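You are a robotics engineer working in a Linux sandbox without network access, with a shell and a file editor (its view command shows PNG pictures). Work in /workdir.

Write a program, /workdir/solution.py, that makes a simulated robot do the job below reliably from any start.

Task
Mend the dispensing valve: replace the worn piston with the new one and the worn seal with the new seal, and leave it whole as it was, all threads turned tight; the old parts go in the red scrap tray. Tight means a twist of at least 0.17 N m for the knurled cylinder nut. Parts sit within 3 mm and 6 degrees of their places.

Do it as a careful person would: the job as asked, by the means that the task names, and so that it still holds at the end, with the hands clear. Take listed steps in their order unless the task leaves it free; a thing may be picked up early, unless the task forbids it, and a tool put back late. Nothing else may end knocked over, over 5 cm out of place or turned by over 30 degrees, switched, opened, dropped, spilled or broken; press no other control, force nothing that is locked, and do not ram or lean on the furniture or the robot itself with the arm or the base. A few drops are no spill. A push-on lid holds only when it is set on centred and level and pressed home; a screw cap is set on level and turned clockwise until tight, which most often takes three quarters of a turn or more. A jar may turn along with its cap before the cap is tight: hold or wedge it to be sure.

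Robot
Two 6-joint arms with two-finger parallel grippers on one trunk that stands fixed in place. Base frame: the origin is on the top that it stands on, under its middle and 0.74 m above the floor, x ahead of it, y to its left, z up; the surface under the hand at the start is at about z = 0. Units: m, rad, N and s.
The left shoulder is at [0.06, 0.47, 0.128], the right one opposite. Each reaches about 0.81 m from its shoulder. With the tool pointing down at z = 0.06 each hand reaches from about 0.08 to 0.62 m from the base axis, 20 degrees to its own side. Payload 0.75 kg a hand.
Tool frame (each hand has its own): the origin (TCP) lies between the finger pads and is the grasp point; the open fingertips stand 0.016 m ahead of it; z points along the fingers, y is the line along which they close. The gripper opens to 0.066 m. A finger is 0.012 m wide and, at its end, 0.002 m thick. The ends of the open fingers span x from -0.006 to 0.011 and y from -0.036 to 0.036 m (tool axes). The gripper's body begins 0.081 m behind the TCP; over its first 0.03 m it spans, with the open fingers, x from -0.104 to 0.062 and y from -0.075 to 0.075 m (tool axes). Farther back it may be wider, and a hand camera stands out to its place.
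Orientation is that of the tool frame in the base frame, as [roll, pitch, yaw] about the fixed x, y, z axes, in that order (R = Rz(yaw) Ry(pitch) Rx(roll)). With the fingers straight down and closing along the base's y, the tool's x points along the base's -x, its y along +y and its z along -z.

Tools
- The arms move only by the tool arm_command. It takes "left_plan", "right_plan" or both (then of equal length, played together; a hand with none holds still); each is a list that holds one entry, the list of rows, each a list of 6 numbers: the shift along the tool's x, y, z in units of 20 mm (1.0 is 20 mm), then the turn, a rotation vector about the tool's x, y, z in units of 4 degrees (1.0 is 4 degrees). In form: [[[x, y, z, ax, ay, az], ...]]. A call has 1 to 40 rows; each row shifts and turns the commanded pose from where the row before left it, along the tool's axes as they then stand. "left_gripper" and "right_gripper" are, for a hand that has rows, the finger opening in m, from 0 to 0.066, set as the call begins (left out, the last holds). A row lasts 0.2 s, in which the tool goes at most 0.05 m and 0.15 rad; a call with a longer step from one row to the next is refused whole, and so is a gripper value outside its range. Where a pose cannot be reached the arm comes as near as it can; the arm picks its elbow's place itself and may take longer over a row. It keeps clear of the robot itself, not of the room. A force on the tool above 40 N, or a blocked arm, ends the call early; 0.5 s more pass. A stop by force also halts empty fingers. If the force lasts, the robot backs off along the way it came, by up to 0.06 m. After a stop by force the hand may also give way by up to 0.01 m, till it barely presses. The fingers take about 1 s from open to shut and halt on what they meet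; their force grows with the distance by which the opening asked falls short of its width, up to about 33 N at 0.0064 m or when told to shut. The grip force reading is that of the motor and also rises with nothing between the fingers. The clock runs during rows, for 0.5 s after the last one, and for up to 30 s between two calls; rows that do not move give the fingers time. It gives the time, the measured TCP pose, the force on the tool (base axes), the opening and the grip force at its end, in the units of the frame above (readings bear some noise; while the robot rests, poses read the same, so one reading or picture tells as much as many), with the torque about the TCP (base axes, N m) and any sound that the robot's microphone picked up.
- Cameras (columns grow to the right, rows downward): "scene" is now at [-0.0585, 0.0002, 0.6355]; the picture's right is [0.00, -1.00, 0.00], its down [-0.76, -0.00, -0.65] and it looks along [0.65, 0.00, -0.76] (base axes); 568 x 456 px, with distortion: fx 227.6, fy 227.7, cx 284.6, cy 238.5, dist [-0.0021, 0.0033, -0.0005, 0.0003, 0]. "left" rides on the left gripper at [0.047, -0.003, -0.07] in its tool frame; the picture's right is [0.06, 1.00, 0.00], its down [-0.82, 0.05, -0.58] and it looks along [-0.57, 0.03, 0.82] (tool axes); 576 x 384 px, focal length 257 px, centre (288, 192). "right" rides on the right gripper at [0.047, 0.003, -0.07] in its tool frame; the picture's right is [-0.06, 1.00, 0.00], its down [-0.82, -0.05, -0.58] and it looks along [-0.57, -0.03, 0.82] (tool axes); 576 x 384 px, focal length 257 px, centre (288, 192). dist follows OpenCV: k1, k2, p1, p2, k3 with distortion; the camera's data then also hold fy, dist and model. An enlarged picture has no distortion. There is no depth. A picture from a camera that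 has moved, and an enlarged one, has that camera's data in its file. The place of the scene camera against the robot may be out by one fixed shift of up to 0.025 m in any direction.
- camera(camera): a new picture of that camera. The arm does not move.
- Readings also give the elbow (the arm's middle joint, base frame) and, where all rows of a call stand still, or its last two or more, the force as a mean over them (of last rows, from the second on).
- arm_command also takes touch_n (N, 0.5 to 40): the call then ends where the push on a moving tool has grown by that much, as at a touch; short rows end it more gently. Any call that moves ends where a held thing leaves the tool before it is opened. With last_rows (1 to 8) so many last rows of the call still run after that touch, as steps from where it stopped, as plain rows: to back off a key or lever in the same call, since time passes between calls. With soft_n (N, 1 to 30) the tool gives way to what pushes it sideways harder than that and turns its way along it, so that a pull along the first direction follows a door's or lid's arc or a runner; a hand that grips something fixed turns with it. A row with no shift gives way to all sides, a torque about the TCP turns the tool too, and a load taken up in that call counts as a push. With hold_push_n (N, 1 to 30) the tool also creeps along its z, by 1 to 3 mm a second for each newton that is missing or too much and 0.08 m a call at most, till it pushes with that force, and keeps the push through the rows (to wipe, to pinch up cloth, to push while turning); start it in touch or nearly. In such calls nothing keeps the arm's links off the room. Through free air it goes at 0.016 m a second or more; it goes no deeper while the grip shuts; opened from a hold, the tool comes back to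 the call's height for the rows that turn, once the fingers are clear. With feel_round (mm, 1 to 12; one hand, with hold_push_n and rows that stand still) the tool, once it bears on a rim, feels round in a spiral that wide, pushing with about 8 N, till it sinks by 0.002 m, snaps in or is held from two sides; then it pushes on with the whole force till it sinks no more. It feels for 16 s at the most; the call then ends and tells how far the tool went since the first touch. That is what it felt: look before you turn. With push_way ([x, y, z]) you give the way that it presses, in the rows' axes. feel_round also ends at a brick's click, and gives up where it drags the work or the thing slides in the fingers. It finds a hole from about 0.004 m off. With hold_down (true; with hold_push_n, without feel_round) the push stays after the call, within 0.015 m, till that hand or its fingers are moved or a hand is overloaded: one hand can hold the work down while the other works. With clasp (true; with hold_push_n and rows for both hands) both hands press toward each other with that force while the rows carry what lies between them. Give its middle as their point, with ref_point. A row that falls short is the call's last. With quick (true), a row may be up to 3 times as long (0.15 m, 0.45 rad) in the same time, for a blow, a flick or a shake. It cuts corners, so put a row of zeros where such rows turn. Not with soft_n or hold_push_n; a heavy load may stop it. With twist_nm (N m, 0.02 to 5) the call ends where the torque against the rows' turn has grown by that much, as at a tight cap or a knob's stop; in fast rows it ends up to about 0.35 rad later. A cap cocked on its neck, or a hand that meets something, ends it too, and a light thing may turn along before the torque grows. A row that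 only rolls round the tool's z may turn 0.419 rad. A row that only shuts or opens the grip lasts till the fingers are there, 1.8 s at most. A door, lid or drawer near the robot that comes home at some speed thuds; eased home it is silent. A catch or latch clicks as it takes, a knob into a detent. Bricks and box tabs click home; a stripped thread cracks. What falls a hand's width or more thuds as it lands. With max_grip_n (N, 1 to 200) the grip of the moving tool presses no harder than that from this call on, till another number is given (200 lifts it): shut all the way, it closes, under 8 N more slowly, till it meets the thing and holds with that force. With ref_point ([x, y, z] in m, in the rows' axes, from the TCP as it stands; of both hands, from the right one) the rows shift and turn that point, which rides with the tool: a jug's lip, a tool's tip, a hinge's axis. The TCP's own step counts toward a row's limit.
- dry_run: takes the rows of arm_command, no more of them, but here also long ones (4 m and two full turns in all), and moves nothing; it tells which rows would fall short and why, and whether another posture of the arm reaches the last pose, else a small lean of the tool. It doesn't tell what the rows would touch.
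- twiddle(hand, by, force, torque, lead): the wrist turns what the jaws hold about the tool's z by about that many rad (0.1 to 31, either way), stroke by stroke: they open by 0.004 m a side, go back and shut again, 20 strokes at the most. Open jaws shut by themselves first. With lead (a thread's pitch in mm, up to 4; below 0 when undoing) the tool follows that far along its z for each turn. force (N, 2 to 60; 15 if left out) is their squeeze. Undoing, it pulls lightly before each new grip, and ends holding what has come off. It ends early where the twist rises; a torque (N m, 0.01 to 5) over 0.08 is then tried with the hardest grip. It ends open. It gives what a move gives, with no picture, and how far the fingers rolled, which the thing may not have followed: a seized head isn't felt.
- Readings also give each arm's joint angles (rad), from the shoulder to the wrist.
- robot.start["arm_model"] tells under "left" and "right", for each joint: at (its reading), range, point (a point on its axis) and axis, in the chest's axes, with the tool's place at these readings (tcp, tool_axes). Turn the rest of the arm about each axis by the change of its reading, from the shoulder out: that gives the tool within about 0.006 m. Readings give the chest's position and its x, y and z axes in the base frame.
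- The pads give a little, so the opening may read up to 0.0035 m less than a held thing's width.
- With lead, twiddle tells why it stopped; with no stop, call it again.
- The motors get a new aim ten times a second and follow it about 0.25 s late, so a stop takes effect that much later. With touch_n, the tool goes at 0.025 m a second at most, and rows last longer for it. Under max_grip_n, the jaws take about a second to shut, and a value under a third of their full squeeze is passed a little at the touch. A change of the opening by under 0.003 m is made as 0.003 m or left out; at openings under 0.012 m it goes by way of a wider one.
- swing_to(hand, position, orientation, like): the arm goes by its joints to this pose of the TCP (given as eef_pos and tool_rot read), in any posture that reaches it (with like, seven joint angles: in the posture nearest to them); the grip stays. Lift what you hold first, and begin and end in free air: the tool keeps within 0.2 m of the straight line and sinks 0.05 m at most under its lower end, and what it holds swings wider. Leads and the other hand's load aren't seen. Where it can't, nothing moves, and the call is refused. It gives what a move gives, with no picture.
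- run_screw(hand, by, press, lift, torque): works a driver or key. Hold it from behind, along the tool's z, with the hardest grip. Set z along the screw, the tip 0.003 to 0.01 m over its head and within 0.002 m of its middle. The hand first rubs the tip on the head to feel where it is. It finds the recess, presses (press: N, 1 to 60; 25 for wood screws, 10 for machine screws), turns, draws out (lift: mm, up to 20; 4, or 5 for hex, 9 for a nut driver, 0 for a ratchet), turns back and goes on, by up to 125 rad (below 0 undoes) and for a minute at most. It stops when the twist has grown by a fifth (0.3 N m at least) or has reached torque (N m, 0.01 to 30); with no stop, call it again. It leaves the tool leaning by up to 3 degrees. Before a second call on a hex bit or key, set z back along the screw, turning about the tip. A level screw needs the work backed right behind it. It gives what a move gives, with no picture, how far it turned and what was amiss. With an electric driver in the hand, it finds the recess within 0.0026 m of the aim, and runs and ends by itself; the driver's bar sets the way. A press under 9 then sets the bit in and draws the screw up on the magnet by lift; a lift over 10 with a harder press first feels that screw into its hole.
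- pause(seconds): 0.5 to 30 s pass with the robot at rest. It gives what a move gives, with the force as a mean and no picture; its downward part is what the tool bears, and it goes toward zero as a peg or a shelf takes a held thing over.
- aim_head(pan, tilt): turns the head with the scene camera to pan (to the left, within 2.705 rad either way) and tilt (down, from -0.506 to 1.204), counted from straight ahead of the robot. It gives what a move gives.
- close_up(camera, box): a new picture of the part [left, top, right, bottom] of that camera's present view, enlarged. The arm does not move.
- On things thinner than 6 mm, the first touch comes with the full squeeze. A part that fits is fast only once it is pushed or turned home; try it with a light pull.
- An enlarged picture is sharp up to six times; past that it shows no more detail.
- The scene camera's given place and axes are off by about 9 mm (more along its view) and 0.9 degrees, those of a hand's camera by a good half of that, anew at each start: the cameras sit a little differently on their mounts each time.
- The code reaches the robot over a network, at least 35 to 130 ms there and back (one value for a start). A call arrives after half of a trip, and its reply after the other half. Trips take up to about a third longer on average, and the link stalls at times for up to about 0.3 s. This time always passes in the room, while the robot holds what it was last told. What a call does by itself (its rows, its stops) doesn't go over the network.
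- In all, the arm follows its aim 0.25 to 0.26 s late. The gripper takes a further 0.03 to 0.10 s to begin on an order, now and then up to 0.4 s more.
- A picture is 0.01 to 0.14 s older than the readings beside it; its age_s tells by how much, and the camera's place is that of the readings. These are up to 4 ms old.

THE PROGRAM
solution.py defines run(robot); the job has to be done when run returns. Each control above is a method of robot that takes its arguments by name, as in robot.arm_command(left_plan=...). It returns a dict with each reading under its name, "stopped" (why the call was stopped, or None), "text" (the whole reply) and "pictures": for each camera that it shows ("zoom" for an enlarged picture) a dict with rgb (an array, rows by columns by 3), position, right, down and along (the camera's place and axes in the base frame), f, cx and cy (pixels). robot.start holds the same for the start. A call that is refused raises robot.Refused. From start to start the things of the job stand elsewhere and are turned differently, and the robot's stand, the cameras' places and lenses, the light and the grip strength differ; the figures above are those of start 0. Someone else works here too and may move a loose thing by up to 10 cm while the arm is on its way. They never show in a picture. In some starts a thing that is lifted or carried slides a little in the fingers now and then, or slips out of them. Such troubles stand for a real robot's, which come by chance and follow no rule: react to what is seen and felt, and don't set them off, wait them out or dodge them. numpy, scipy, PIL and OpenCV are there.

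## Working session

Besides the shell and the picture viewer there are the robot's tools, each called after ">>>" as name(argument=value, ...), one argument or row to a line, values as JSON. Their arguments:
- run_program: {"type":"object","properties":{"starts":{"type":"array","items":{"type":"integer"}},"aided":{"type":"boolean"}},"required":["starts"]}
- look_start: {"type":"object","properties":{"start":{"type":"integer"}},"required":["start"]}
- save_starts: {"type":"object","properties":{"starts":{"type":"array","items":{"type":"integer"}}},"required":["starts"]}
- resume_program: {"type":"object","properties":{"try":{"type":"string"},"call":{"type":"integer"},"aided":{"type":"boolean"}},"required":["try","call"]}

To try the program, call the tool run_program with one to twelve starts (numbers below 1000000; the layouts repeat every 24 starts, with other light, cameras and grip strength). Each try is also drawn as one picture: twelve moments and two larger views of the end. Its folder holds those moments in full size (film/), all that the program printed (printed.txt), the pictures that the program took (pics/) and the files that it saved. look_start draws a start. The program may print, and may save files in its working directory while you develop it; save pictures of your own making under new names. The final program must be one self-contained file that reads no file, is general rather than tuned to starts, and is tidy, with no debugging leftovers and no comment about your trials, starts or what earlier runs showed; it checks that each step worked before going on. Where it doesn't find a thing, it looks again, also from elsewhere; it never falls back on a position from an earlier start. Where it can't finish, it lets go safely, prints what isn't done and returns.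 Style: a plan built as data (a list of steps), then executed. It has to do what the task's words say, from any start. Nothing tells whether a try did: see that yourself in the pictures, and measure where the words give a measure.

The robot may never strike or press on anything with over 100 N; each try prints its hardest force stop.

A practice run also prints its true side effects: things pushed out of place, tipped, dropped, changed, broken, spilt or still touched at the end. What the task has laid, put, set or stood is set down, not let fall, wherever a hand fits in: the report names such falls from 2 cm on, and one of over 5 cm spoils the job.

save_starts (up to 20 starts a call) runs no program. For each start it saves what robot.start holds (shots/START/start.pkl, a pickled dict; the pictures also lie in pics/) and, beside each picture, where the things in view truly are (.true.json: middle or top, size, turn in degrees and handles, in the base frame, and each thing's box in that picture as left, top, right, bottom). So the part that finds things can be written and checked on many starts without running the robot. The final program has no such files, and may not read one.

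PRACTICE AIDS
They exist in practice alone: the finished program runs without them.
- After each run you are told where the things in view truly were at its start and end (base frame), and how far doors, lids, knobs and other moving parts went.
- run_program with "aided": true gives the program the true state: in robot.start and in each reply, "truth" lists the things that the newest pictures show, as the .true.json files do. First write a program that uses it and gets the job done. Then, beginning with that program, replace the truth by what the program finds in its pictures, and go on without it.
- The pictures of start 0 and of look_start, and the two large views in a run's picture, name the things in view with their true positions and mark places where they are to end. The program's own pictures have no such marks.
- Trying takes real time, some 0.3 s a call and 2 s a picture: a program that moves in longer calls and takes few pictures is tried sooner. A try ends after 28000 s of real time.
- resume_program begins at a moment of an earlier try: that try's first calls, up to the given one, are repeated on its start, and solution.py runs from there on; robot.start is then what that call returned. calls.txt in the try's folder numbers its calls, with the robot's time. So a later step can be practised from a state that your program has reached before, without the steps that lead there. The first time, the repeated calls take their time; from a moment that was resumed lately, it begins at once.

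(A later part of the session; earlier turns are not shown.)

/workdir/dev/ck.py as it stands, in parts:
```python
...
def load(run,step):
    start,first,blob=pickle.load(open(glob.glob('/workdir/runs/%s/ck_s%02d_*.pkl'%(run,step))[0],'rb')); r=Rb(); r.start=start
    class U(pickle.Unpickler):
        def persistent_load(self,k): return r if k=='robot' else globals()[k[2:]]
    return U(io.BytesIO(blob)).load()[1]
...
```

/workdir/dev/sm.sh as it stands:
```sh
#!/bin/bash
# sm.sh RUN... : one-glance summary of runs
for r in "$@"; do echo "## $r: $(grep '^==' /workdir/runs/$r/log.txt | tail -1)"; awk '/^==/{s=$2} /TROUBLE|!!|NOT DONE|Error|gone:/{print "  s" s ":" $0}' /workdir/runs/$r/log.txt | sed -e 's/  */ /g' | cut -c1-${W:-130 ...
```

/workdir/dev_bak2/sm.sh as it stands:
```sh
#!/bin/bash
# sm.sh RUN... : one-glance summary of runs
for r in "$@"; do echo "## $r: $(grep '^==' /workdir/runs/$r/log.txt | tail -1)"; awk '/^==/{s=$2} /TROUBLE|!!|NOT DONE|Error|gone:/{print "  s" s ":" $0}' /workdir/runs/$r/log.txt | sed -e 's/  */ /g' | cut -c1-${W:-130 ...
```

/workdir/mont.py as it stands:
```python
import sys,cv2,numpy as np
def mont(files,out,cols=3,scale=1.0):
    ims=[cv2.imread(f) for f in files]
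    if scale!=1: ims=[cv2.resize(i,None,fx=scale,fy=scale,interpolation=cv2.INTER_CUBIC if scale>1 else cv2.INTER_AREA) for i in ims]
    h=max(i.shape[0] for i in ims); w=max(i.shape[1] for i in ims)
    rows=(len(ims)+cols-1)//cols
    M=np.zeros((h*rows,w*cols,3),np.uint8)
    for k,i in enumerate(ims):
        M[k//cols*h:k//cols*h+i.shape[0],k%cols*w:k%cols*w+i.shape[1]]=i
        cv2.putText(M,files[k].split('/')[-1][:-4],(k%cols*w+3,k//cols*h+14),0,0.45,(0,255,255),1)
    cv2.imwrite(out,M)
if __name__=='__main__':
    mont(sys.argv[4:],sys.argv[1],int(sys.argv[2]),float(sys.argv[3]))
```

```bash
cd /workdir/runs/037_start107 && ls | head -5; ls | grep -v '^d[0-9]' | head -40; python3 /workdir/mont.py /workdir/pics/a.png 3 1.0 d135_port.jpg d128_*.jpg d061_*.jpg d134_*.jpg ../037_start105/*port*.jpg ../037_start104/*port*.jpg; grep -n "PORT" /workdir/dev/*.py | head; sed -n 1,148p /workdir/dev/model.py
```

```text
calls.pkl
calls.txt
ck_s01_12.pkl
ck_s02_36.pkl
ck_s03_37.pkl
calls.pkl
calls.txt
ck_s01_12.pkl
ck_s02_36.pkl
ck_s03_37.pkl
ck_s04_38.pkl
ck_s05_97.pkl
ck_s06_188.pkl
ck_s07_202.pkl
ck_s08_222.pkl
ck_s09_243.pkl
ck_s10_263.pkl
ck_s11_317.pkl
ck_s12_364.pkl
ck_s13_385.pkl
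ck_s14_412.pkl
ck_s15_511.pkl
ck_s16_624.pkl
film
film.png
log.txt
pics
printed.txt
solution.py
views.pkl
/workdir/dev/bench.py:212:        port = apply(self.things["cylinder"].seat, PORT)
/workdir/dev/model.py:5:PORT = np.array([-24, 0, 38]) * MM
from see import *
# ---------------------------------------------------------------- the things (sizes in mm, origin under the middle)

STUD = 29
PORT = np.array([-24, 0, 38]) * MM


def stand_shape():
    """The bolted part of the valve: plate, legs, body and the two studs."""
    shape = Shape().box((-24, 24), (-38, 38), (40, 72)).box((-39.1, 39.1), (-65.1, 65.1), (0, 6.5), "xy", (1,))
    for side in (-1, 1):
        shape.box((-21, 21), (24 * side, 38 * side), (8, 40), "z")
        for bolt in ((-27, 54 * side), (27, 54 * side)):
            shape.drum(7, (6.5, 9), bolt, rings=(), wall=False).ring(6, 9, bolt)
        shape.drum(2.95, (72, 130.5), (0, side * STUD), rings=(0,)).ring(1.85, 133.1, (0, side * STUD))
    return shape.ring(12.25, 72)


def piston_shape():
    shape = Shape().drum(17.03, (35.9, 46.7)).ring(15.87, 48).ring(17.03, 39).ring(17.03, 42.5)
    shape.drum(7.03, (48, 56.4)).ring(5.55, 58)
    return shape.drum(3, (5, 34.7), rings=()).drum(1.3, (0, 5), rings=(0,), wall=False)


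def seal_shape():
    return Shape().drum(11.03, (1.3, 22)).drum(9.7, (0, 1.3), rings=(), wall=False).ring(11.03, 4.4).ring(11.03, 7.3)


def nut_shape():
    shape = Shape().drum(10.9, (3.8, 12.9)).ring(10.22, 14).ring(3.95, 14).ring(3.28, 13.5)
    return shape.drum(7.95, (0, 3), rings=(0,)).ring(3.28, 0)


def tray_shape():
    shape = Shape().box((-66, 66), (-51, 51), (0, 4), "")
    for side in (-1, 1):
        shape.box((-69, 69), (50 * side, 54 * side), (0, 28), "").line((-58, 54 * side, 28), (58, 54 * side, 28))
        shape.box((65 * side, 69 * side), (-54, 54), (0, 28), "").line((69 * side, -43, 28), (69 * side, 43, 28))
    return shape


def finger_edges(width):
    shape = Shape()
    for side in (-1, 1):
        for a, b in (((7.7, -0.11, 16), (-1.78, -0.11, 16)), ((-1.78, -0.11, 16), (-14.57, 3.5, -20)),
                     ((8.52, 2.74, 14), (12.33, 11.16, -5))):
            shape.line(*[(x, side * (width / MM / 2 + y), z) for x, y, z in (a, b)])
    return shape


@lru_cache(maxsize=32)
def fingers_shape(width):
    shape = Shape()
    for side in (-1, 1):
        sections = ((16, -1.8, 8.6, 1.8), (-20, -14.6, 15.3, 18), (-55, -27, 22, 36), (-81, -36, 24, 42))
        shape.solid([(x, side * (width / MM / 2 + y), z) for z, x0, x1, thick in sections
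                     for x in (x0, x1) for y in (0, thick)], 0.6)
    return shape


HAND = (Shape().box((-104, 62), (-18, 18), (-111, -81)).box((-40, 35), (-75, 75), (-111, -81))
        .box((30, 64), (-22, 22), (-90, -58)).box((-50, 50), (-50, 50), (-240, -111)))
STAND = stand_shape()
MAST = Shape().drum(58, (0, 15)).solid([(r * np.cos(t) - z / 4, r * np.sin(t), z) for z, r in ((0, 45), (320, 38))
                                        for t in np.arange(12) * np.pi / 6])
LINK = Shape().box((-45, 45), (-45, 45), (-40, 340))


class Kind:
    """How a thing looks, how it comes to rest on the mat, and how it is held.

    Tint is against the mat's. Anchor and radius give the middle and the size of its bulk. Tilts are its ways of lying
    and laid the one in which it is set down (degrees). A round thing looks alike all round its own z. The fingers take
    it across its width at the height of its grip, its axis crossing the tool's x at pad. On the valve the hand may lean
    by so many degrees against that axis. Alone is how much it counts, in a search, that the mat round it is bare.
    """

    def __init__(self, shape, tint, anchor, radius, tilts=(0,), laid=0, round=True, width=0, grip=0, lean=0, pad=2,
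                 alone=1.0):
        self.shape, self.tint, self.round, self.alone = shape, np.array(tint), round, alone
        self.anchor, self.radius, self.width, self.grip = EZ * anchor * MM, radius * MM, width * MM, grip * MM
        self.tilts, self.laid, self.lean = np.radians(tilts), np.radians(laid), np.radians(lean)
        self.step = np.pi / 12 if round else np.pi
        self.pad, self.height = np.array([pad, 0, 10.5]) * MM, np.vstack(shape.corners)[:, 2].max()

    def lying(self, at, tilt=0.0, heading=0.0):
        """Its pose at rest with the anchor over a point of the surface."""
        R = rot(EZ * heading) @ rot(EY * tilt)
        return pose(at - R @ self.anchor * [1, 1, 0] - EZ * self.shape.bottom(pose(R=R)), R)

    def headings(self, tilt, step):
        if abs(np.sin(tilt)) > 0.01:
            return np.arange(0, 2 * np.pi, step)
        return [0.0] if self.round else np.arange(-np.pi / 2, np.pi / 2, step)

    def landings(self, tilt):
        """The tilts at which it may be let go to be no farther from upright than now, each with the one it settles at."""
        rests = [rest for rest in self.tilts if self.laid <= rest <= max(tilt + 0.1, self.laid)]
        overs = np.radians([0, 15, 30] if self.height < 0.025 else [0])
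        return [(rest + over, rest) for rest in rests for over in overs[:2 if rest else 3] if not over or rest + over < tilt]

    def settled(self, T):
        """The pose at which it comes to rest when it is let go at T, on a level floor."""
        tilt = angle(T[:3, 2], EZ)
        back = (tilt - self.tilts[self.tilts < tilt + 0.1].max()) * unit(np.cross(T[:3, 2], EZ))
        rest = nudged(T @ pose(self.anchor), np.r_[0, 0, 0, back]) @ pose(-self.anchor)
        return moved(rest, EZ * (self.shape.bottom(T) - self.shape.bottom(rest)))

    def alike(self, T):
        """The poses that cannot be told from T."""
        return [spun(T, turn) for turn in np.arange(0, 6.28, self.step)]

    def grasp(self, lean):
        """The tool's pose in the thing's own frame; the fingers close along its x."""
        grip = self.grip if abs(lean) < 2.2 else min(self.grip, self.height - 0.009)
        return pose(EZ * grip, down(-np.pi / 2) @ rot(EY * lean)) @ pose(-self.pad)

    def grasps(self, most=np.pi):
        """The grasps across its width that lean by so much at the most."""
        return [self.grasp(lean) for lean in np.radians(np.arange(-165, 181, 15)) if abs(lean) < most + 0.01]

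    def end_grasps(self):
        """The grasps by its two ends, if it is short enough."""
        turns = [rot(EZ * flip) for flip in (0, np.pi) if self.height < 0.025]
        return [pose(EZ * self.height / 2, rot(EX * np.pi / 2) @ R) @ pose(-self.pad) for R in turns]

    def span(self, grasp):
        return self.height if abs(grasp[2, 1]) > 0.7 else self.width


def clear_of(span):
    """The opening at which the fingers pass a thing."""
    return min(span + 0.014, 0.066)


GREY = (0.23, 0.08)
SQUAT = dict(tilts=(0, 90, 180))
TOPPLING = dict(tilts=(0, 66, 90, 136, 180), laid=66)
SEAL = Kind(seal_shape().ring(3.13, 21.3), GREY, 11, 12, width=21, grip=17.5, **SQUAT)
WORN_SEAL = Kind(seal_shape().ring(4.55, 22), (0.5, -0.28), 11, 12, width=21, grip=17.5, **SQUAT)
PISTON = Kind(piston_shape(), (0.18, 0.05), 41, 16, width=33, grip=41, lean=45, **TOPPLING)
WORN_PISTON = Kind(piston_shape(), (0.3, -0.03), 41, 16, width=33, grip=41, lean=45, **TOPPLING)
SPRING = Kind(Coil(8.95, 1.17, 20), (0.38, -0.7), 10, 11, (0, 90), width=19.5, grip=11, lean=30)
NUT = Kind(nut_shape(), GREY, 8, 11, width=20.6, grip=8, pad=0, **SQUAT)
CYLINDER = Kind(Shape().box((-23.9, 23.9), (-38, 38), (0, 52)).ring(3.3, 52, (0, STUD)).ring(3.3, 52, (0, -STUD)),
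                (-0.36, 0.58), 26, 34, round=False, width=47.8, grip=33, lean=15, alone=0.4)
HOLDER = Kind(Shape().box((-30, 30), (-30, 30), (0, 38), levels=(1,)).ring(3.4, 38), GREY, 19, 36, round=False)
TRAY = Kind(tray_shape(), (1.2, -0.09), 14, 62, round=False)
```

View /workdir/pics/a.png

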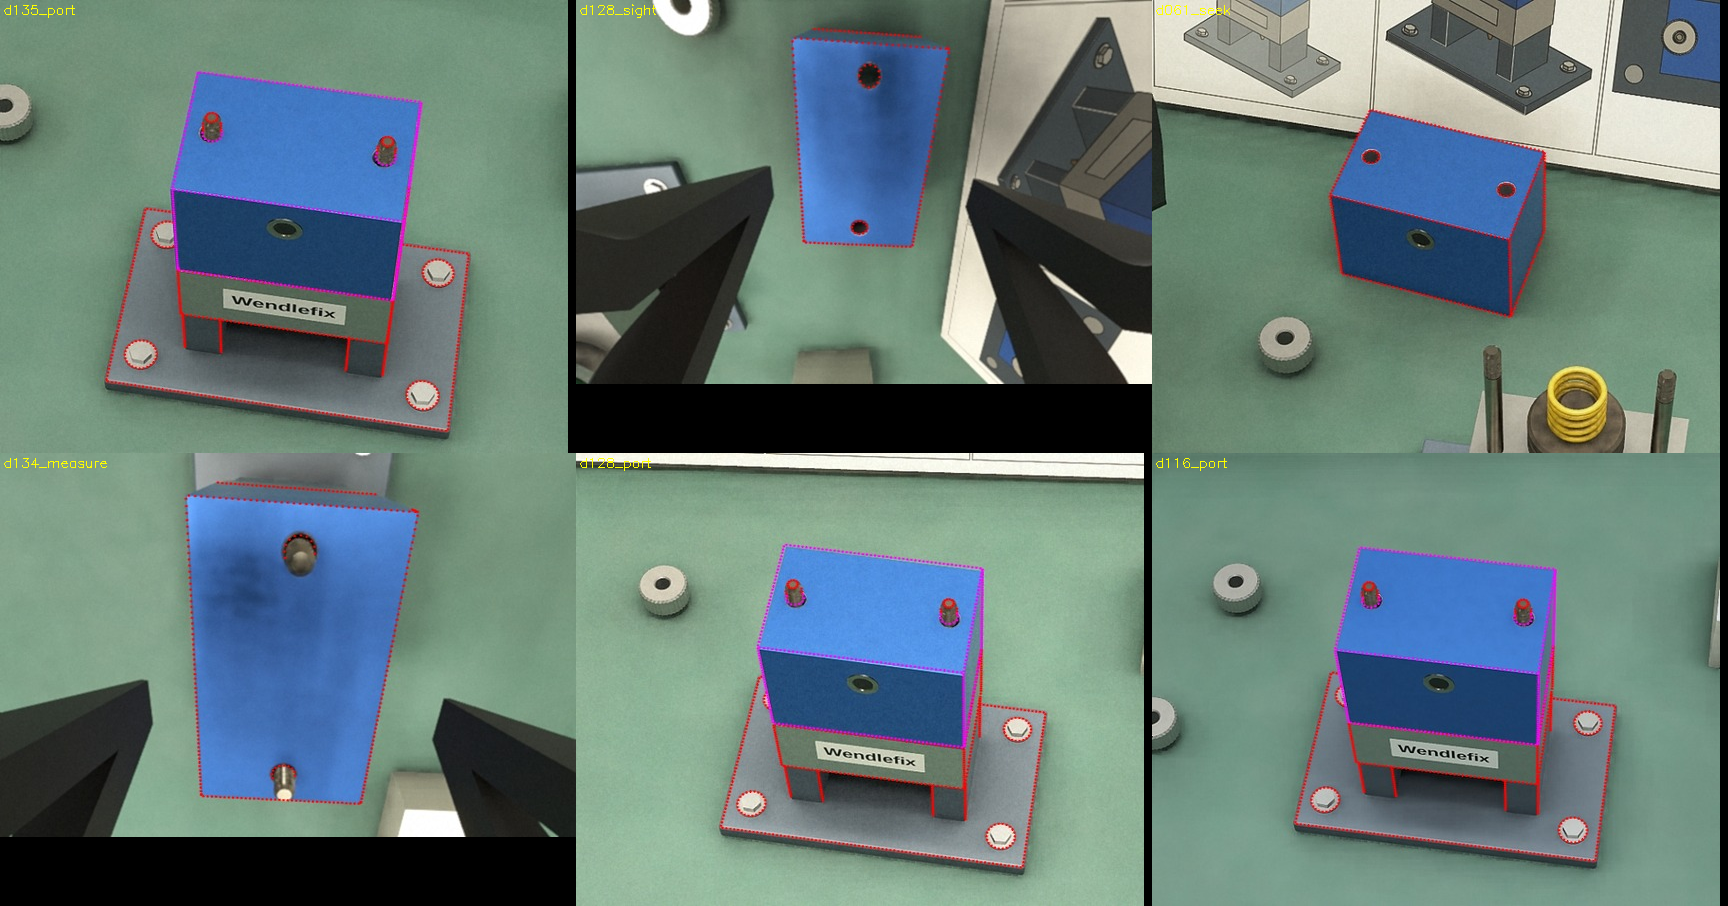

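```bash
cd /workdir; ls runs/037_start107/film; python3 - <<'E'
import json,glob
for s in range(0,24,1):
    d=json.load(open(glob.glob(f'shots/{s}/pics/*scene.true.json')[0]))
    items=d if isinstance(d,list) else d.get('things',d)
    if s==11: print([ (t if 'cyl' in str(t.get('name')) else t.get('name')) for t in items] if isinstance(items,list) else items)
E
grep -n "" runs/037_start107/printed.txt | tail -20; ls runs/037_start107/d0[0-2]* | tr '\n' ' '
```

```text
00_0s.png
01_35s.png
02_80s.png
03_115s.png
04_166s.png
05_265s.png
06_366s.png
07_572s.png
08_673s.png
09_792s.png
10_979s.png
11_1111s.png
['new seal', 'new piston', {'name': 'blue air cylinder', 'centre': [0.25, 0.05, 0.098], 'size': [0.076, 0.048, 0.052], 'yaw': -90.0, 'tilt': 0, 'foot_top_z': [0.072, 0.124], 'box': [294, 144, 336, 185]}, {'name': 'knurled cylinder nut', 'centre': [0.25, 0.079, 0.131], 'size': [0.021, 0.021, 0.014], 'yaw': -90.0, 'tilt': 0, 'foot_top_z': [0.124, 0.138], 'box': [295, 146, 306, 158]}, {'name': 'knurled cylinder nut', 'centre': [0.25, 0.021, 0.131], 'size': [0.021, 0.021, 0.014], 'yaw': -90.0, 'tilt': 0, 'foot_top_z': [0.124, 0.138], 'box': [324, 150, 336, 163]}, 'scrap', 'piston holder', 'red scrap tray', 'valve leaflet', 'black valve coil', 'blue valve coil', 'knurled coil nut', 'blue valve coil', 'black valve coil']
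1:Trouble: the left arm was stopped: stopped in row 7 (left hand): the held thing left the tool; the commanded pose is now the measured one.
2:Trouble: the left arm was stopped: stopped in row 7 (left hand): the held thing left the tool; the commanded pose is now the measured one.
3:Trouble: the left arm was stopped: stopped in row 11 (left hand): the held thing left the tool; the commanded pose is now the measured one.
runs/037_start107/d001_valve.jpg runs/037_start107/d002_glance.jpg runs/037_start107/d003_seek.jpg runs/037_start107/d004_seek.jpg runs/037_start107/d005_seek.jpg runs/037_start107/d006_seek.jpg runs/037_start107/d007_valve.jpg runs/037_start107/d008_look.jpg runs/037_start107/d009_look.jpg runs/037_start107/d010_look.jpg runs/037_start107/d011_valve.jpg runs/037_start107/d012_look.jpg runs/037_start107/d013_look.jpg runs/037_start107/d014_look.jpg runs/037_start107/d015_glance.jpg runs/037_start107/d016_glance.jpg runs/037_start107/d017_glance.jpg runs/037_start107/d018_look.jpg runs/037_start107/d019_measure.jpg runs/037_start107/d020_look.jpg runs/037_start107/d021_measure.jpg runs/037_start107/d022_measure.jpg runs/037_start107/d023_measure.jpg runs/037_start107/d024_measure.jpg runs/037_start107/d025_measure.jpg runs/037_start107/d026_measure.jpg runs/037_start107/d027_measure.jpg runs/037_start107/d028_measure.jpg runs/037_start107/d029_measure.jpg 
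```

```bash
cd /workdir/runs/037_start107 && python3 /workdir/mont.py /workdir/pics/a.png 3 1.0 d007_valve.jpg d008_look.jpg d011_valve.jpg d013_look.jpg d014_look.jpg d060*.jpg; grep -n "^ *\(199\|200\|201\)" calls.txt | cut -c1-200
```

```text
199:199 354.9 s close_up
200:200 359.2 s arm_command
201:201 359.3 s close_up
```

View /workdir/pics/a.png

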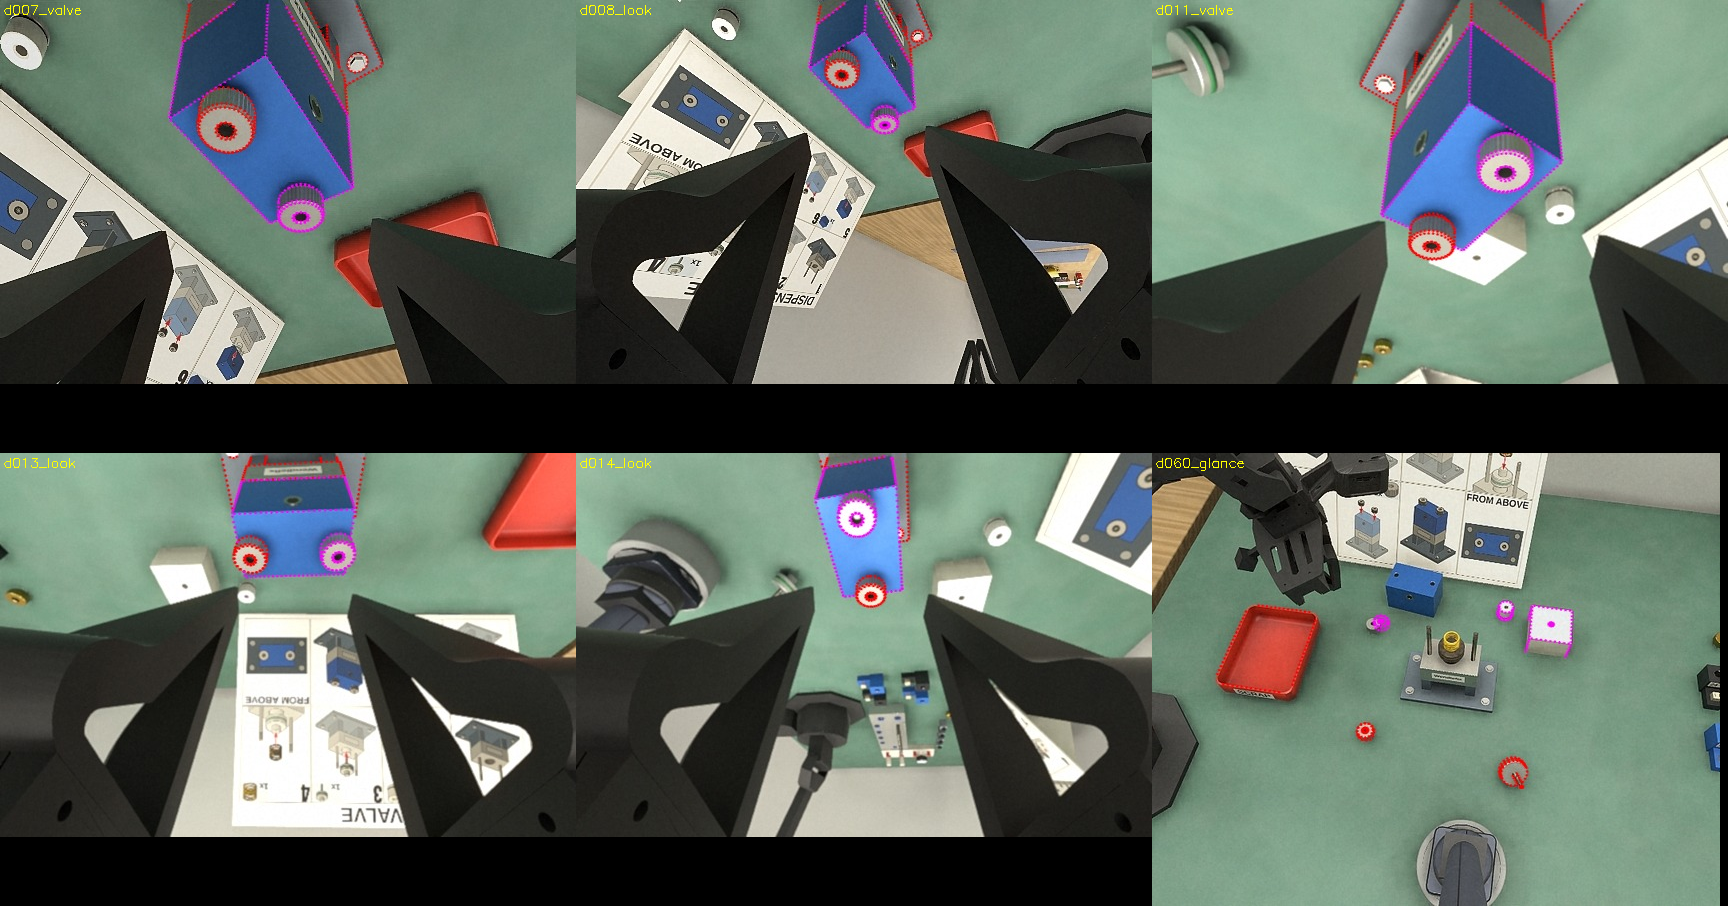

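```bash
cd /workdir/runs && for r in $(ls -d 0[1-3]*_start*); do if [ -f $r/log.txt ]; then n=$(grep -c '^==' $r/log.txt); s=$(awk '/^==/{s=$2} /TROUBLE.*held thing left/{printf " s%s",s} /gone:/{printf " g%s",s}' $r/log.txt); if [ $n -ge 8 ] || [ -n "$s" ]; then echo -n "$r($n):$s | "; fi; fi; done; echo; cat /workdir/dev/plan.py
```

```text
026_start24(12): | 026_start26(17): | 026_start29(12): | 026_start33(12): | 031_start48(15): s14 g14 | 031_start51(17): | 031_start53(16): | 031_start54(11): s5 | 031_start59(17): | 031_start68(17): | 032_start73(17): | 032_start76(16): g15 | 032_start79(17): | 032_start82(17): | 034_start84(17): | 034_start85(17): | 034_start86(11): | 034_start88(12): | 034_start89(17): | 036_start110(17): | 036_start111(17): | 036_start90(17): | 036_start91(17): s9 | 036_start93(17): s11 | 036_start94(17): | 037_start101(17): | 037_start102(17): s5 | 037_start104(17): | 037_start105(17): | 037_start107(17): s5 s5 s6 | 037_start116(17): | 037_start119(17): | 037_start96(17): | 037_start98(17): | 037_start99(17): | 
from bench import *
# ---------------------------------------------------------------- planning

HANDOVER = np.array([0.16, 0.0, 0.0])


def rise(T):
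    """How far a thing at T goes straight up before it is carried: clear of the studs if it is on the valve."""
    return max(0.145 - T[2, 3], 0.02) if np.linalg.norm(T[:2, 3]) < 0.04 and T[2, 3] > 0.04 else 0.035


def room(tool, width, cloud, floor=-1.0):
    """The room round a hand at a pose; for the fingers, only what stands above the floor counts."""
    local = apply(inv(tool), cloud)
    near = np.all(np.abs(local - [-0.02, 0, -0.11]) < [0.12, 0.11, 0.16], axis=1)
    fingers = fingers_shape(round(width, 3)).distance(local[near & (cloud[:, 2] > floor)])
    return min(fingers, HAND.distance(local[near]) - 0.004, HAND.bottom(tool) - 0.006, 0.03)


def forearm_room(arm, q, cloud):
    _, elbow, wrist = apply(arm.base, arm.chain.bones(q))
    along = np.clip((cloud - elbow) @ (wrist - elbow) / np.sum((wrist - elbow) ** 2), 0, 1)
    return np.linalg.norm(cloud - elbow - np.outer(along, wrist - elbow), axis=1).min(initial=1) - 0.045


def handy(q):
    """Whether there are such joint angles, well within the joints' ranges and away from a stretched wrist."""
    return q is not None and np.all(q > [-3, -0.7, 0, -1.35, 0.3, -2.9]) and np.all(q < [3, 1.16, 3, 1.35, 2.14, 2.9])


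def posture(arm, tools, width, cloud, floor=-1.0):
    """What it costs the arm to take its tool through some poses; endless if it cannot, or has no room."""
    slant, shoulder = angle(tools[0][:3, 2], -EZ), apply(arm.base, arm.chain.points[1])
    stretch = max(np.linalg.norm(apply(tool, -EZ * WRIST) - shoulder) for tool in tools)
    if slant > 1.0 or stretch > 0.59:
        return np.inf
    space = 1
    for tool in tools:
        space = min(space, room(tool, width, cloud, floor))
        if space < 0.004:
            return np.inf
    q = arm.angles(tools[0])
    if q is None or not all(handy(arm.angles(tool, q)) for tool in tools) or forearm_room(arm, q, cloud) < 0.01:
        return np.inf
    return slant ** 2 + 0.6 * (1 - space / 0.03) ** 3 + 8 * max(stretch - 0.56, 0) + 0.02 * q[5] ** 2 + 0.05 * q[3] ** 2


def stance(arm, thing, poses, grasp, cloud, askew=0.15):
    """Of some poses of a thing, the one at which the arm holds it best by a grasp, its fingers level: (cost, pose)."""
    best, kind, width = (np.inf, None), thing.kind, clear_of(thing.kind.span(grasp))
    for T in poses:
        tool = T @ grasp
        if abs(tool[2, 1]) > askew or tool[2, 2] > -0.5:
            continue
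        tips = fingers_shape(round(width, 3)).bottom(tool)
        if tips > kind.shape.bottom(T):
            near = cloud[np.abs(cloud - tool[:3, 3]).max(1) < 0.3]
            tools = [tool, backed(tool), moved(tool, EZ * rise(T))]
            best = min(best, (posture(arm, tools, width, near, tips - 0.0005), T), key=first)
    return best


def bare_spots(bench, thing, count, handover=False):
    """Places on the mat with room round them: to park a thing, or to hand it over to the left arm."""
    away = np.linalg.norm((bench.bare - apply(bench.left.base, bench.left.chain.points[1]))[:, :2], axis=1)
    spots = bench.bare[(away > 0.27) & (away < 0.54)]
    free = cKDTree(bench.cloud(thing)[:, :2]).query(spots[:, :2])[0] - thing.kind.radius
    middle = np.linalg.norm(spots - apply(bench.left.base, HANDOVER), axis=1)
    cost = middle if handover else np.linalg.norm(spots, axis=1) + 2 * np.maximum(0.15 - middle, 0)
    cost = cost + 4 * np.maximum(0.055 - free, 0) + 100 * (free < 0.02 + 0.02 * handover)
    for other in bench.things.values():
        if other.kind in (PISTON, SEAL) and other is not thing and other.T is not None and not other.seated:
            cost += 2 * np.maximum(0.12 - np.linalg.norm((spots - other.middle)[:, :2], axis=1), 0)
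    chosen = []
    for k in np.argsort(cost):
        if cost[k] < 100 and len(chosen) < count and all(np.linalg.norm(spots[k] - spot) > 0.05 for spot in chosen):
            chosen.append(spots[k])
    return chosen


def rests(kind, spots, tilt):
    """The poses in which a thing may be set down on some spots."""
    return [kind.lying(spot, tilt, heading) for spot in spots for heading in kind.headings(tilt, np.radians(30))]


def spins(kind, poses):
    return [alike for T in poses for alike in kind.alike(T)]


def parking_places(bench, thing, any_way=False):
    kind, spots = thing.kind, bare_spots(bench, thing, 2)
    return spins(kind, [T for tilt in (kind.tilts if any_way else [kind.laid]) for T in rests(kind, spots, tilt)])


def tray_places(bench, thing):
    """The poses in the tray that keep the thing clear of the walls and of what is in it."""
    tray, cloud, kind = bench.things["tray"].T, bench.cloud(thing), thing.kind
    cloud = cloud[(cloud[:, 2] > 0.012) & (np.linalg.norm(cloud - tray[:3, 3], axis=1) < 0.1)]
    spots = [apply(tray, [x, 0, 0]) * [1, 1, 0] + EZ * 0.004 for x in (-0.04, -0.02, 0, 0.02, 0.04)]
    return spins(kind, [T for T in rests(kind, spots, kind.laid) if kind.shape.distance(apply(inv(T), cloud)) > 0.009])


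def seat_places(bench, thing):
    return thing.kind.alike(thing.seat) if thing.kind.round else [thing.seat]


def picks(arm, thing, T, grasps, cloud, askew=0.15):
    """For each of some grasps by which the arm can take a thing that is at T: (cost, grasp, the pose spun to suit)."""
    found = [(grasp, stance(arm, thing, thing.kind.alike(T), grasp, cloud, askew)) for grasp in grasps]
    return sorted([(cost, grasp, T) for grasp, (cost, T) in found if cost < np.inf], key=first)


def direct(bench, thing, places, on_valve):
    """The best grasp by which the left arm can take a thing to one of some places, or None."""
    arm, kind, cloud, best = bench.left, thing.kind, bench.cloud(thing), (np.inf, None)
    for cost, grasp, T in picks(arm, thing, thing.T, kind.grasps(kind.lean if on_valve else np.pi), cloud):
        if cost < best[0]:
            own = inv(thing.T) @ T @ grasp
            best = min(best, (cost + stance(arm, thing, places, grasp if kind.round else own, cloud)[0], own), key=first)
    return best[1]


def next_cost(bench, thing, T, cloud):
    """What it will cost the left arm to take a thing from T and hold it upright; more if that needs a further move."""
    ways = picks(bench.left, thing, T, thing.kind.grasps(max(angle(T[:3, 2], EZ), thing.kind.lean)), cloud)
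    leans = [(cost, angle(grasp[:3, 2], -EZ)) for cost, grasp, _ in ways]
    return min([cost + lean ** 2 + 2 * (lean > thing.kind.lean + 0.01) for cost, lean in leans], default=np.inf)


def relay(bench, thing, anyhow=False):
    """A move by either arm to a place on the mat from which the thing is easier to fit: (arm, grasp, places), or None."""
    kind, cloud, tilt = thing.kind, bench.cloud(thing), angle(thing.T[:3, 2], EZ)
    grasps, askew = (kind.grasps() + kind.end_grasps(), 0.5) if anyhow else (kind.grasps(), 0.15)
    ways = [(cost + 0.2 * (arm is bench.right), arm, grasp, T) for arm in bench.arms if arm.calibrated
            for cost, grasp, T in picks(arm, thing, thing.T, grasps, cloud, askew)]
    spots, best = bare_spots(bench, thing, 6, True), (np.inf, None)
    for loosed, laid in kind.landings(tilt):
        least = 3 * max(laid - 0.8 - kind.lean, 0) + loosed - laid
        for place in rests(kind, spots, loosed):
            options = [(cost + stance(arm, thing, kind.alike(place), grasp, cloud)[0], arm, grasp, T)
                       for cost, arm, grasp, T in ways if cost + least < best[0]]
            cost, arm, grasp, T = min(options, key=first, default=(np.inf, None, None, None))
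            if cost + least < best[0]:
                cost += loosed - laid + max(next_cost(bench, thing, kind.settled(place), cloud), least - loosed + laid)
                best = min(best, (cost, (arm, inv(thing.T) @ T @ grasp, kind.alike(place))), key=first)
    return best[1]


def route(bench, arm, goal):
    """Joint angles that take the arm, with what it holds, to the goal's; lifted over what is between, or tucked in."""
    held = bench.held_by(arm)
    cloud = bench.cloud(held)

    def space(q):
        tool = arm.tool_at(q, arm.errors)
        least = min(room(tool, arm.width, cloud), forearm_room(arm, q, cloud), tool[2, 3] - 0.016)
        if held:
            T, shape = tool @ inv(held.grasp), held.kind.shape
            least = min(least, shape.bottom(T), shape.distance(apply(inv(T), cloud[np.abs(cloud - T[:3, 3]).max(1) < 0.1])))
        return least

    def clear(path, need):
        return all(space(q) > need for q in path)

    def tops(q):
        """The points above one end that can be reached with nearly as much room as there is at that end."""
        need, below = min(space(q) / 2, 0.008), q
        for lift in (0, 0.05, 0.1, 0.16, 0.24, 0.34, 0.5):
            top = q - [0, lift, 0, 0, 0, 0]
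            if lift and not clear(arm.between(below, top, 0.015), need):
                return
            below = top
            if space(top) > 0.02:
                yield lift, top

    ends = list(tops(goal))
    pairs = sorted([(up + back, up, a, back, b) for up, a in tops(arm.q) for back, b in ends], key=first)
    for tuck in np.outer([0, 0.25, 0.5, 1], [0, 1, 1, 1, 1, 0]):
        for _, up, a, back, b in pairs:
            corners = [a, a + tuck * (HOME - a), b + tuck * (HOME - b), b] if tuck.any() else [a, b]
            legs = list(zip(corners, corners[1:]))
            if all(clear(arm.between(*leg, 0.02), 0.02) for leg in legs):
                rising, sinking = arm.between(arm.q, a, 0.018) + [a], [b] + arm.between(b, goal, 0.018)
                return rising * bool(up) + [q for leg in legs for q in arm.between(*leg, 0.04)] + sinking * bool(back)
    raise Trouble("the %s arm has no free way" % arm.side)


def viewpoint(bench, arm, at, yaw, slant, distance):
    """A pose, as near as may be to a yaw and a slant, from which the hand camera has a point in sight; or None."""
    cloud, best = bench.cloud(), (np.inf, None)
    for turn in np.radians([0, -25, 25, -50, 50]):
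        for more in (0, -0.25, -0.5):
            R = down(yaw + turn) @ rot(EY * (slant + more))
            tool = pose(at - R @ [0.015, 0, distance], R)
            if room(tool, 0.066, cloud) > 0.025 and posture(arm, [tool], 0.066, cloud) < np.inf:
                best = min(best, (turn ** 2 + 3 * more ** 2, tool), key=first)
    return best[1]
```

```bash
cd /workdir/dev && ./sm.sh 037_start{96,98,101,102,104,105,116,119,99} | cut -c1-150; grep -h "wound" ../runs/037_*/log.txt | awk '{print $NF}' | tr '\n' ' '; echo; cat dbg.py; cat build.py
```

```text
## 037_start96: == 16 take the hands clear call 675 t 1177
 s10: TROUBLE the new seal cannot be got at | call 265
 s11: !! out of step [ -6.01 4.12 -31.53 -4.91 6.16 -8.49] [ 5.65 -17.11 11.7 2.84 -2.95 14.64]
## 037_start98: == 16 take the hands clear call 590 t 1027
## 037_start101: == 16 take the hands clear call 672 t 1131
 s11: !! clock: 636.2 | left_eef_pos: [0.2995, 0.0435, 0.1212] | left_tool_rot: [3.058, -0.01, 1.514] | left_ft_force: [0.0, -2.3,
## 037_start102: == 16 take the hands clear call 593 t 1021
 s5: TROUBLE the right nut does not come away | call 145
 s5: !! clock: 256.5 | left_eef_pos: [0.2956, 0.0185, 0.1646] | left_tool_rot: [3.077, 0.025, -1.37] | left_ft_force: [5.0, -10.4,
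 s5: TROUBLE the left arm was stopped: stopped in row 9 (left hand): the held thing left the tool; the commanded pose is now the m
 s11: !! out of step [ -0.92 1.19 4.82 23.74 -5.46 -16.97] [ -0.63 -20.32 -5.32 -10.59 -3.42 7.66]
 s14: TROUBLE the right nut is not where it was | call 384
## 037_start104: == 16 take the hands clear call 636 t 1057
## 037_start105: == 16 take the hands clear call 581 t 1063
 s16: !! out of step [ 5.13 -7.04 25.01 -2.74 -2.2 3.22] [ 2.85 -5.25 -18.2 0.1 4.57 14.22]
## 037_start116: == 16 take the hands clear call 570 t 1022
## 037_start119: == 16 take the hands clear call 595 t 1068
## 037_start99: == 16 take the hands clear call 600 t 1101
 s10: !! out of step [ -0.71 -30.15 26.83 -1.47 -5.87 -1.64] [ 0.49 1.28 -19.65 -0.04 1.89 -5.83]
0.13 0.25 0.05 0.28 0.06 0.26 0.11 0.33 0.06 0.10 0.24 0.30 0.09 0.09 0.25 0.06 0.22 0.07 0.24 0.06 0.24 0.07 0.27 0.34 0.06 0.24 0.39 0.07 0.28 0.24 0.04 0.25 0.06 0.23 0.11 0.25 0.07 0.24 0.06 0.27 0.30 0.06 0.23 0.08 0.23 
import pickle, time, io, base64, zlib, traceback
np.set_printoptions(precision=2,suppress=True,linewidth=220)
_log=[]
class Recorder:
    def __init__(self, robot, start=None, first=0):
        self._r=robot; self.Refused=robot.Refused; self.start=start or robot.start; self.calls=[]; self.first=first
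        self.calls.append(('start',{},self._plain(self.start),0))
    def _plain(self,r,pics=True):
        d={k:v for k,v in r.items() if k!='pictures'}
        d['pictures']={k:{a:p[a] for a in p.keys()} for k,p in r.get('pictures',{}).items()} if pics else {}
        return d
    def __getattr__(self,name):
        def call(**kw):
            t=time.time(); r=getattr(self._r,name)(**kw)
            self.calls.append((name,kw,self._plain(r,False),time.time()-t)); return r
        return call
    def number(self): return self.first+len(self.calls)-1
    def save(self): pickle.dump(self.calls,open('calls.pkl','wb'))
def log(*a):
    with open('log.txt','a') as f: print(*a,file=f,end='' if False else '\n')
def draw(view, things, others=(), scale=1, spacing=4):
    im=cv2.resize(view.rgb[:,:,::-1],None,fx=scale,fy=scale,interpolation=cv2.INTER_CUBIC)
    for i,(shape,T) in enumerate(things):
        p,w=view.outline(shape,T,[t for j,t in enumerate(things) if j!=i]+list(others),spacing)
        for u in view.project(apply(T,p)):
            u=(u+0.5)*scale-0.5
            cv2.circle(im,(int(round(u[0]*16)),int(round(u[1]*16))),10,(0,0,255) if i%2==0 else (255,0,255),-1,cv2.LINE_AA,4)
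    return im
def _name(s):
    for k,v in globals().items():
        if v is s: return k
        if isinstance(v,Kind) and v.shape is s: return k+'.shape'
    return 'fingers_shape(%.4f)'%(2*abs(s.corners[0][0][1]))
def keep(tag,view,things=(),others=(),**extra):
    _log.append(dict(tag=tag,rgb=cv2.imencode('.png',view.rgb)[1],mat=view.mat,f=view.f,centre=view.centre,T=view.T,poses=[T for _,T in things],others=[(_name(s),T) for s,T in others],**extra)); log('      [d%03d]'%len(_log))
    cv2.imwrite('d%03d_%s.jpg'%(len(_log),tag),draw(view,things,others),[cv2.IMWRITE_JPEG_QUALITY,92])
def dump(): pickle.dump(_log,open('views.pkl','wb'))
class _P(pickle.Pickler):
    def persistent_id(self,o):
        if isinstance(o,Recorder): return 'robot'
        if isinstance(o,Shape):
            for k,v in globals().items():
                if v is o: return 'g:'+k
        if isinstance(o,(type,Kind)) or callable(o):
            for k,v in globals().items():
                if v is o and (isinstance(o,Kind) or getattr(o,'__module__','').startswith('<run') or getattr(o,'__module__','')=='__main__'): return 'g:'+k
        return None
def checkpoint(robot,name,obj):
    b=io.BytesIO(); h=obj[1].head; w=h.whole
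    if w is not None: h.whole=dict(w,rgb=np.asarray(w['rgb'])*0)
    _P(b).dump(obj); h.whole=w
    pickle.dump((robot.calls[0][2],robot.number(),b.getvalue()),open('ck_%s_%d.pkl'%(name,robot.number()),'wb'))
def restore(robot,text):
    start,first,blob=pickle.loads(zlib.decompress(base64.b64decode(text)))
    robot=Recorder(robot,start,first)
    class U(pickle.Unpickler):
        def persistent_load(self,k): return robot if k=='robot' else globals()[k[2:]]
    return robot,U(io.BytesIO(blob)).load()

STOP=99
DROP={}
_route=route
def route(bench,arm,goal):
    # practice only: lets a carried thing fall part way along its route
    path=_route(bench,arm,goal); held=bench.held_by(arm)
    if held and DROP.get(held.name):
        share=DROP[held.name].pop(0)
        if share is not None:
            k=max(1,int(len(path)*share)); arm.follow(path[:k]); log('  !! INDUCED DROP',held.name,held.middle*1000)
            arm.grip(min(arm.width+0.008,0.066)); arm.grip(0); return _route(bench,arm,goal)
    return path
TROUBLES=99
class Halt(Exception): pass
def _troubled(self):
    self.troubles=self.__dict__.get('troubles',0)+1
    if self.troubles>=TROUBLES: raise Halt('too many troubles')
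Recorder.troubled=_troubled
def run(robot):
    if STATE:
        robot,(k0,bench)=restore(robot,STATE[min(STATE,key=lambda t:abs(t-robot.start.get('clock',0)))])
        k0=k0+2*(k0>2) if isinstance(k0,int) else [w for w,_,_ in PLAN].index(k0)
        for a in bench.arms: a.__dict__.setdefault('in_step',True)
        for t in bench.things.values():
            t.__dict__.setdefault('last_seen',None); t.__dict__.setdefault('planned',None)
            if t.kind is NUT: t.entry=Bench(robot).things[t.name].entry
    else: robot=Recorder(robot); k0,bench=0,Bench(robot)
    try:
        for k,(words,action,name) in enumerate(PLAN):
            if k0<=k<STOP:
                log('==',k,words,'call',robot.number(),'t %.0f'%bench.left.last['clock'])
                if not carry_out(bench,action,name):
                    print('NOT DONE',words); log('NOT DONE'); carry_out(bench,stand_back,None); break
                if k+1<len(PLAN): checkpoint(robot,'s%02d'%(k+1),(PLAN[k+1][0],bench))
    except Exception:
        e=traceback.format_exc(); log('HALT' if 'Halt: too' in e else e); print(e.strip().split('\n')[-1][-100:])
    finally: dump(); robot.save()
import sys,re,base64,zlib,pickle
args=sys.argv[1:]; state='None'
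states={}
while '--state' in args:
    i=args.index('--state'); f=args[i+1]; start,first,blob=pickle.load(open(f,'rb')); del args[i:i+2]
    for p in start['pictures'].values(): p['rgb']=p['rgb']*0
    line=[l for l in open(f.rsplit('/',1)[0]+'/calls.txt') if l.split()[0]==str(first)][0]
    states[float(line.split()[1])]=base64.b64encode(zlib.compress(pickle.dumps((start,first,blob)))).decode()
    state=repr(states); print(f,line.strip())
files='geo.py see.py model.py find.py kin.py arm.py bench.py plan.py job.py'.split()+args
out=[re.sub(r'(?m)^from (geo|vis|kin|rec|arm|model|see|find|job|bench|plan) import \*\n','',open('/workdir/dev/'+f).read()) for f in files]
if 'dbg.py' not in args: out=[re.sub(r'(?m)^.*#dev\n','',t) for t in out]
text='\n\n'.join(out)+('\nSTATE=%s\n'%state if 'dbg.py' in args else '')
compile(text,'solution.py','exec')
open('/workdir/solution.py','w').write(text)
```

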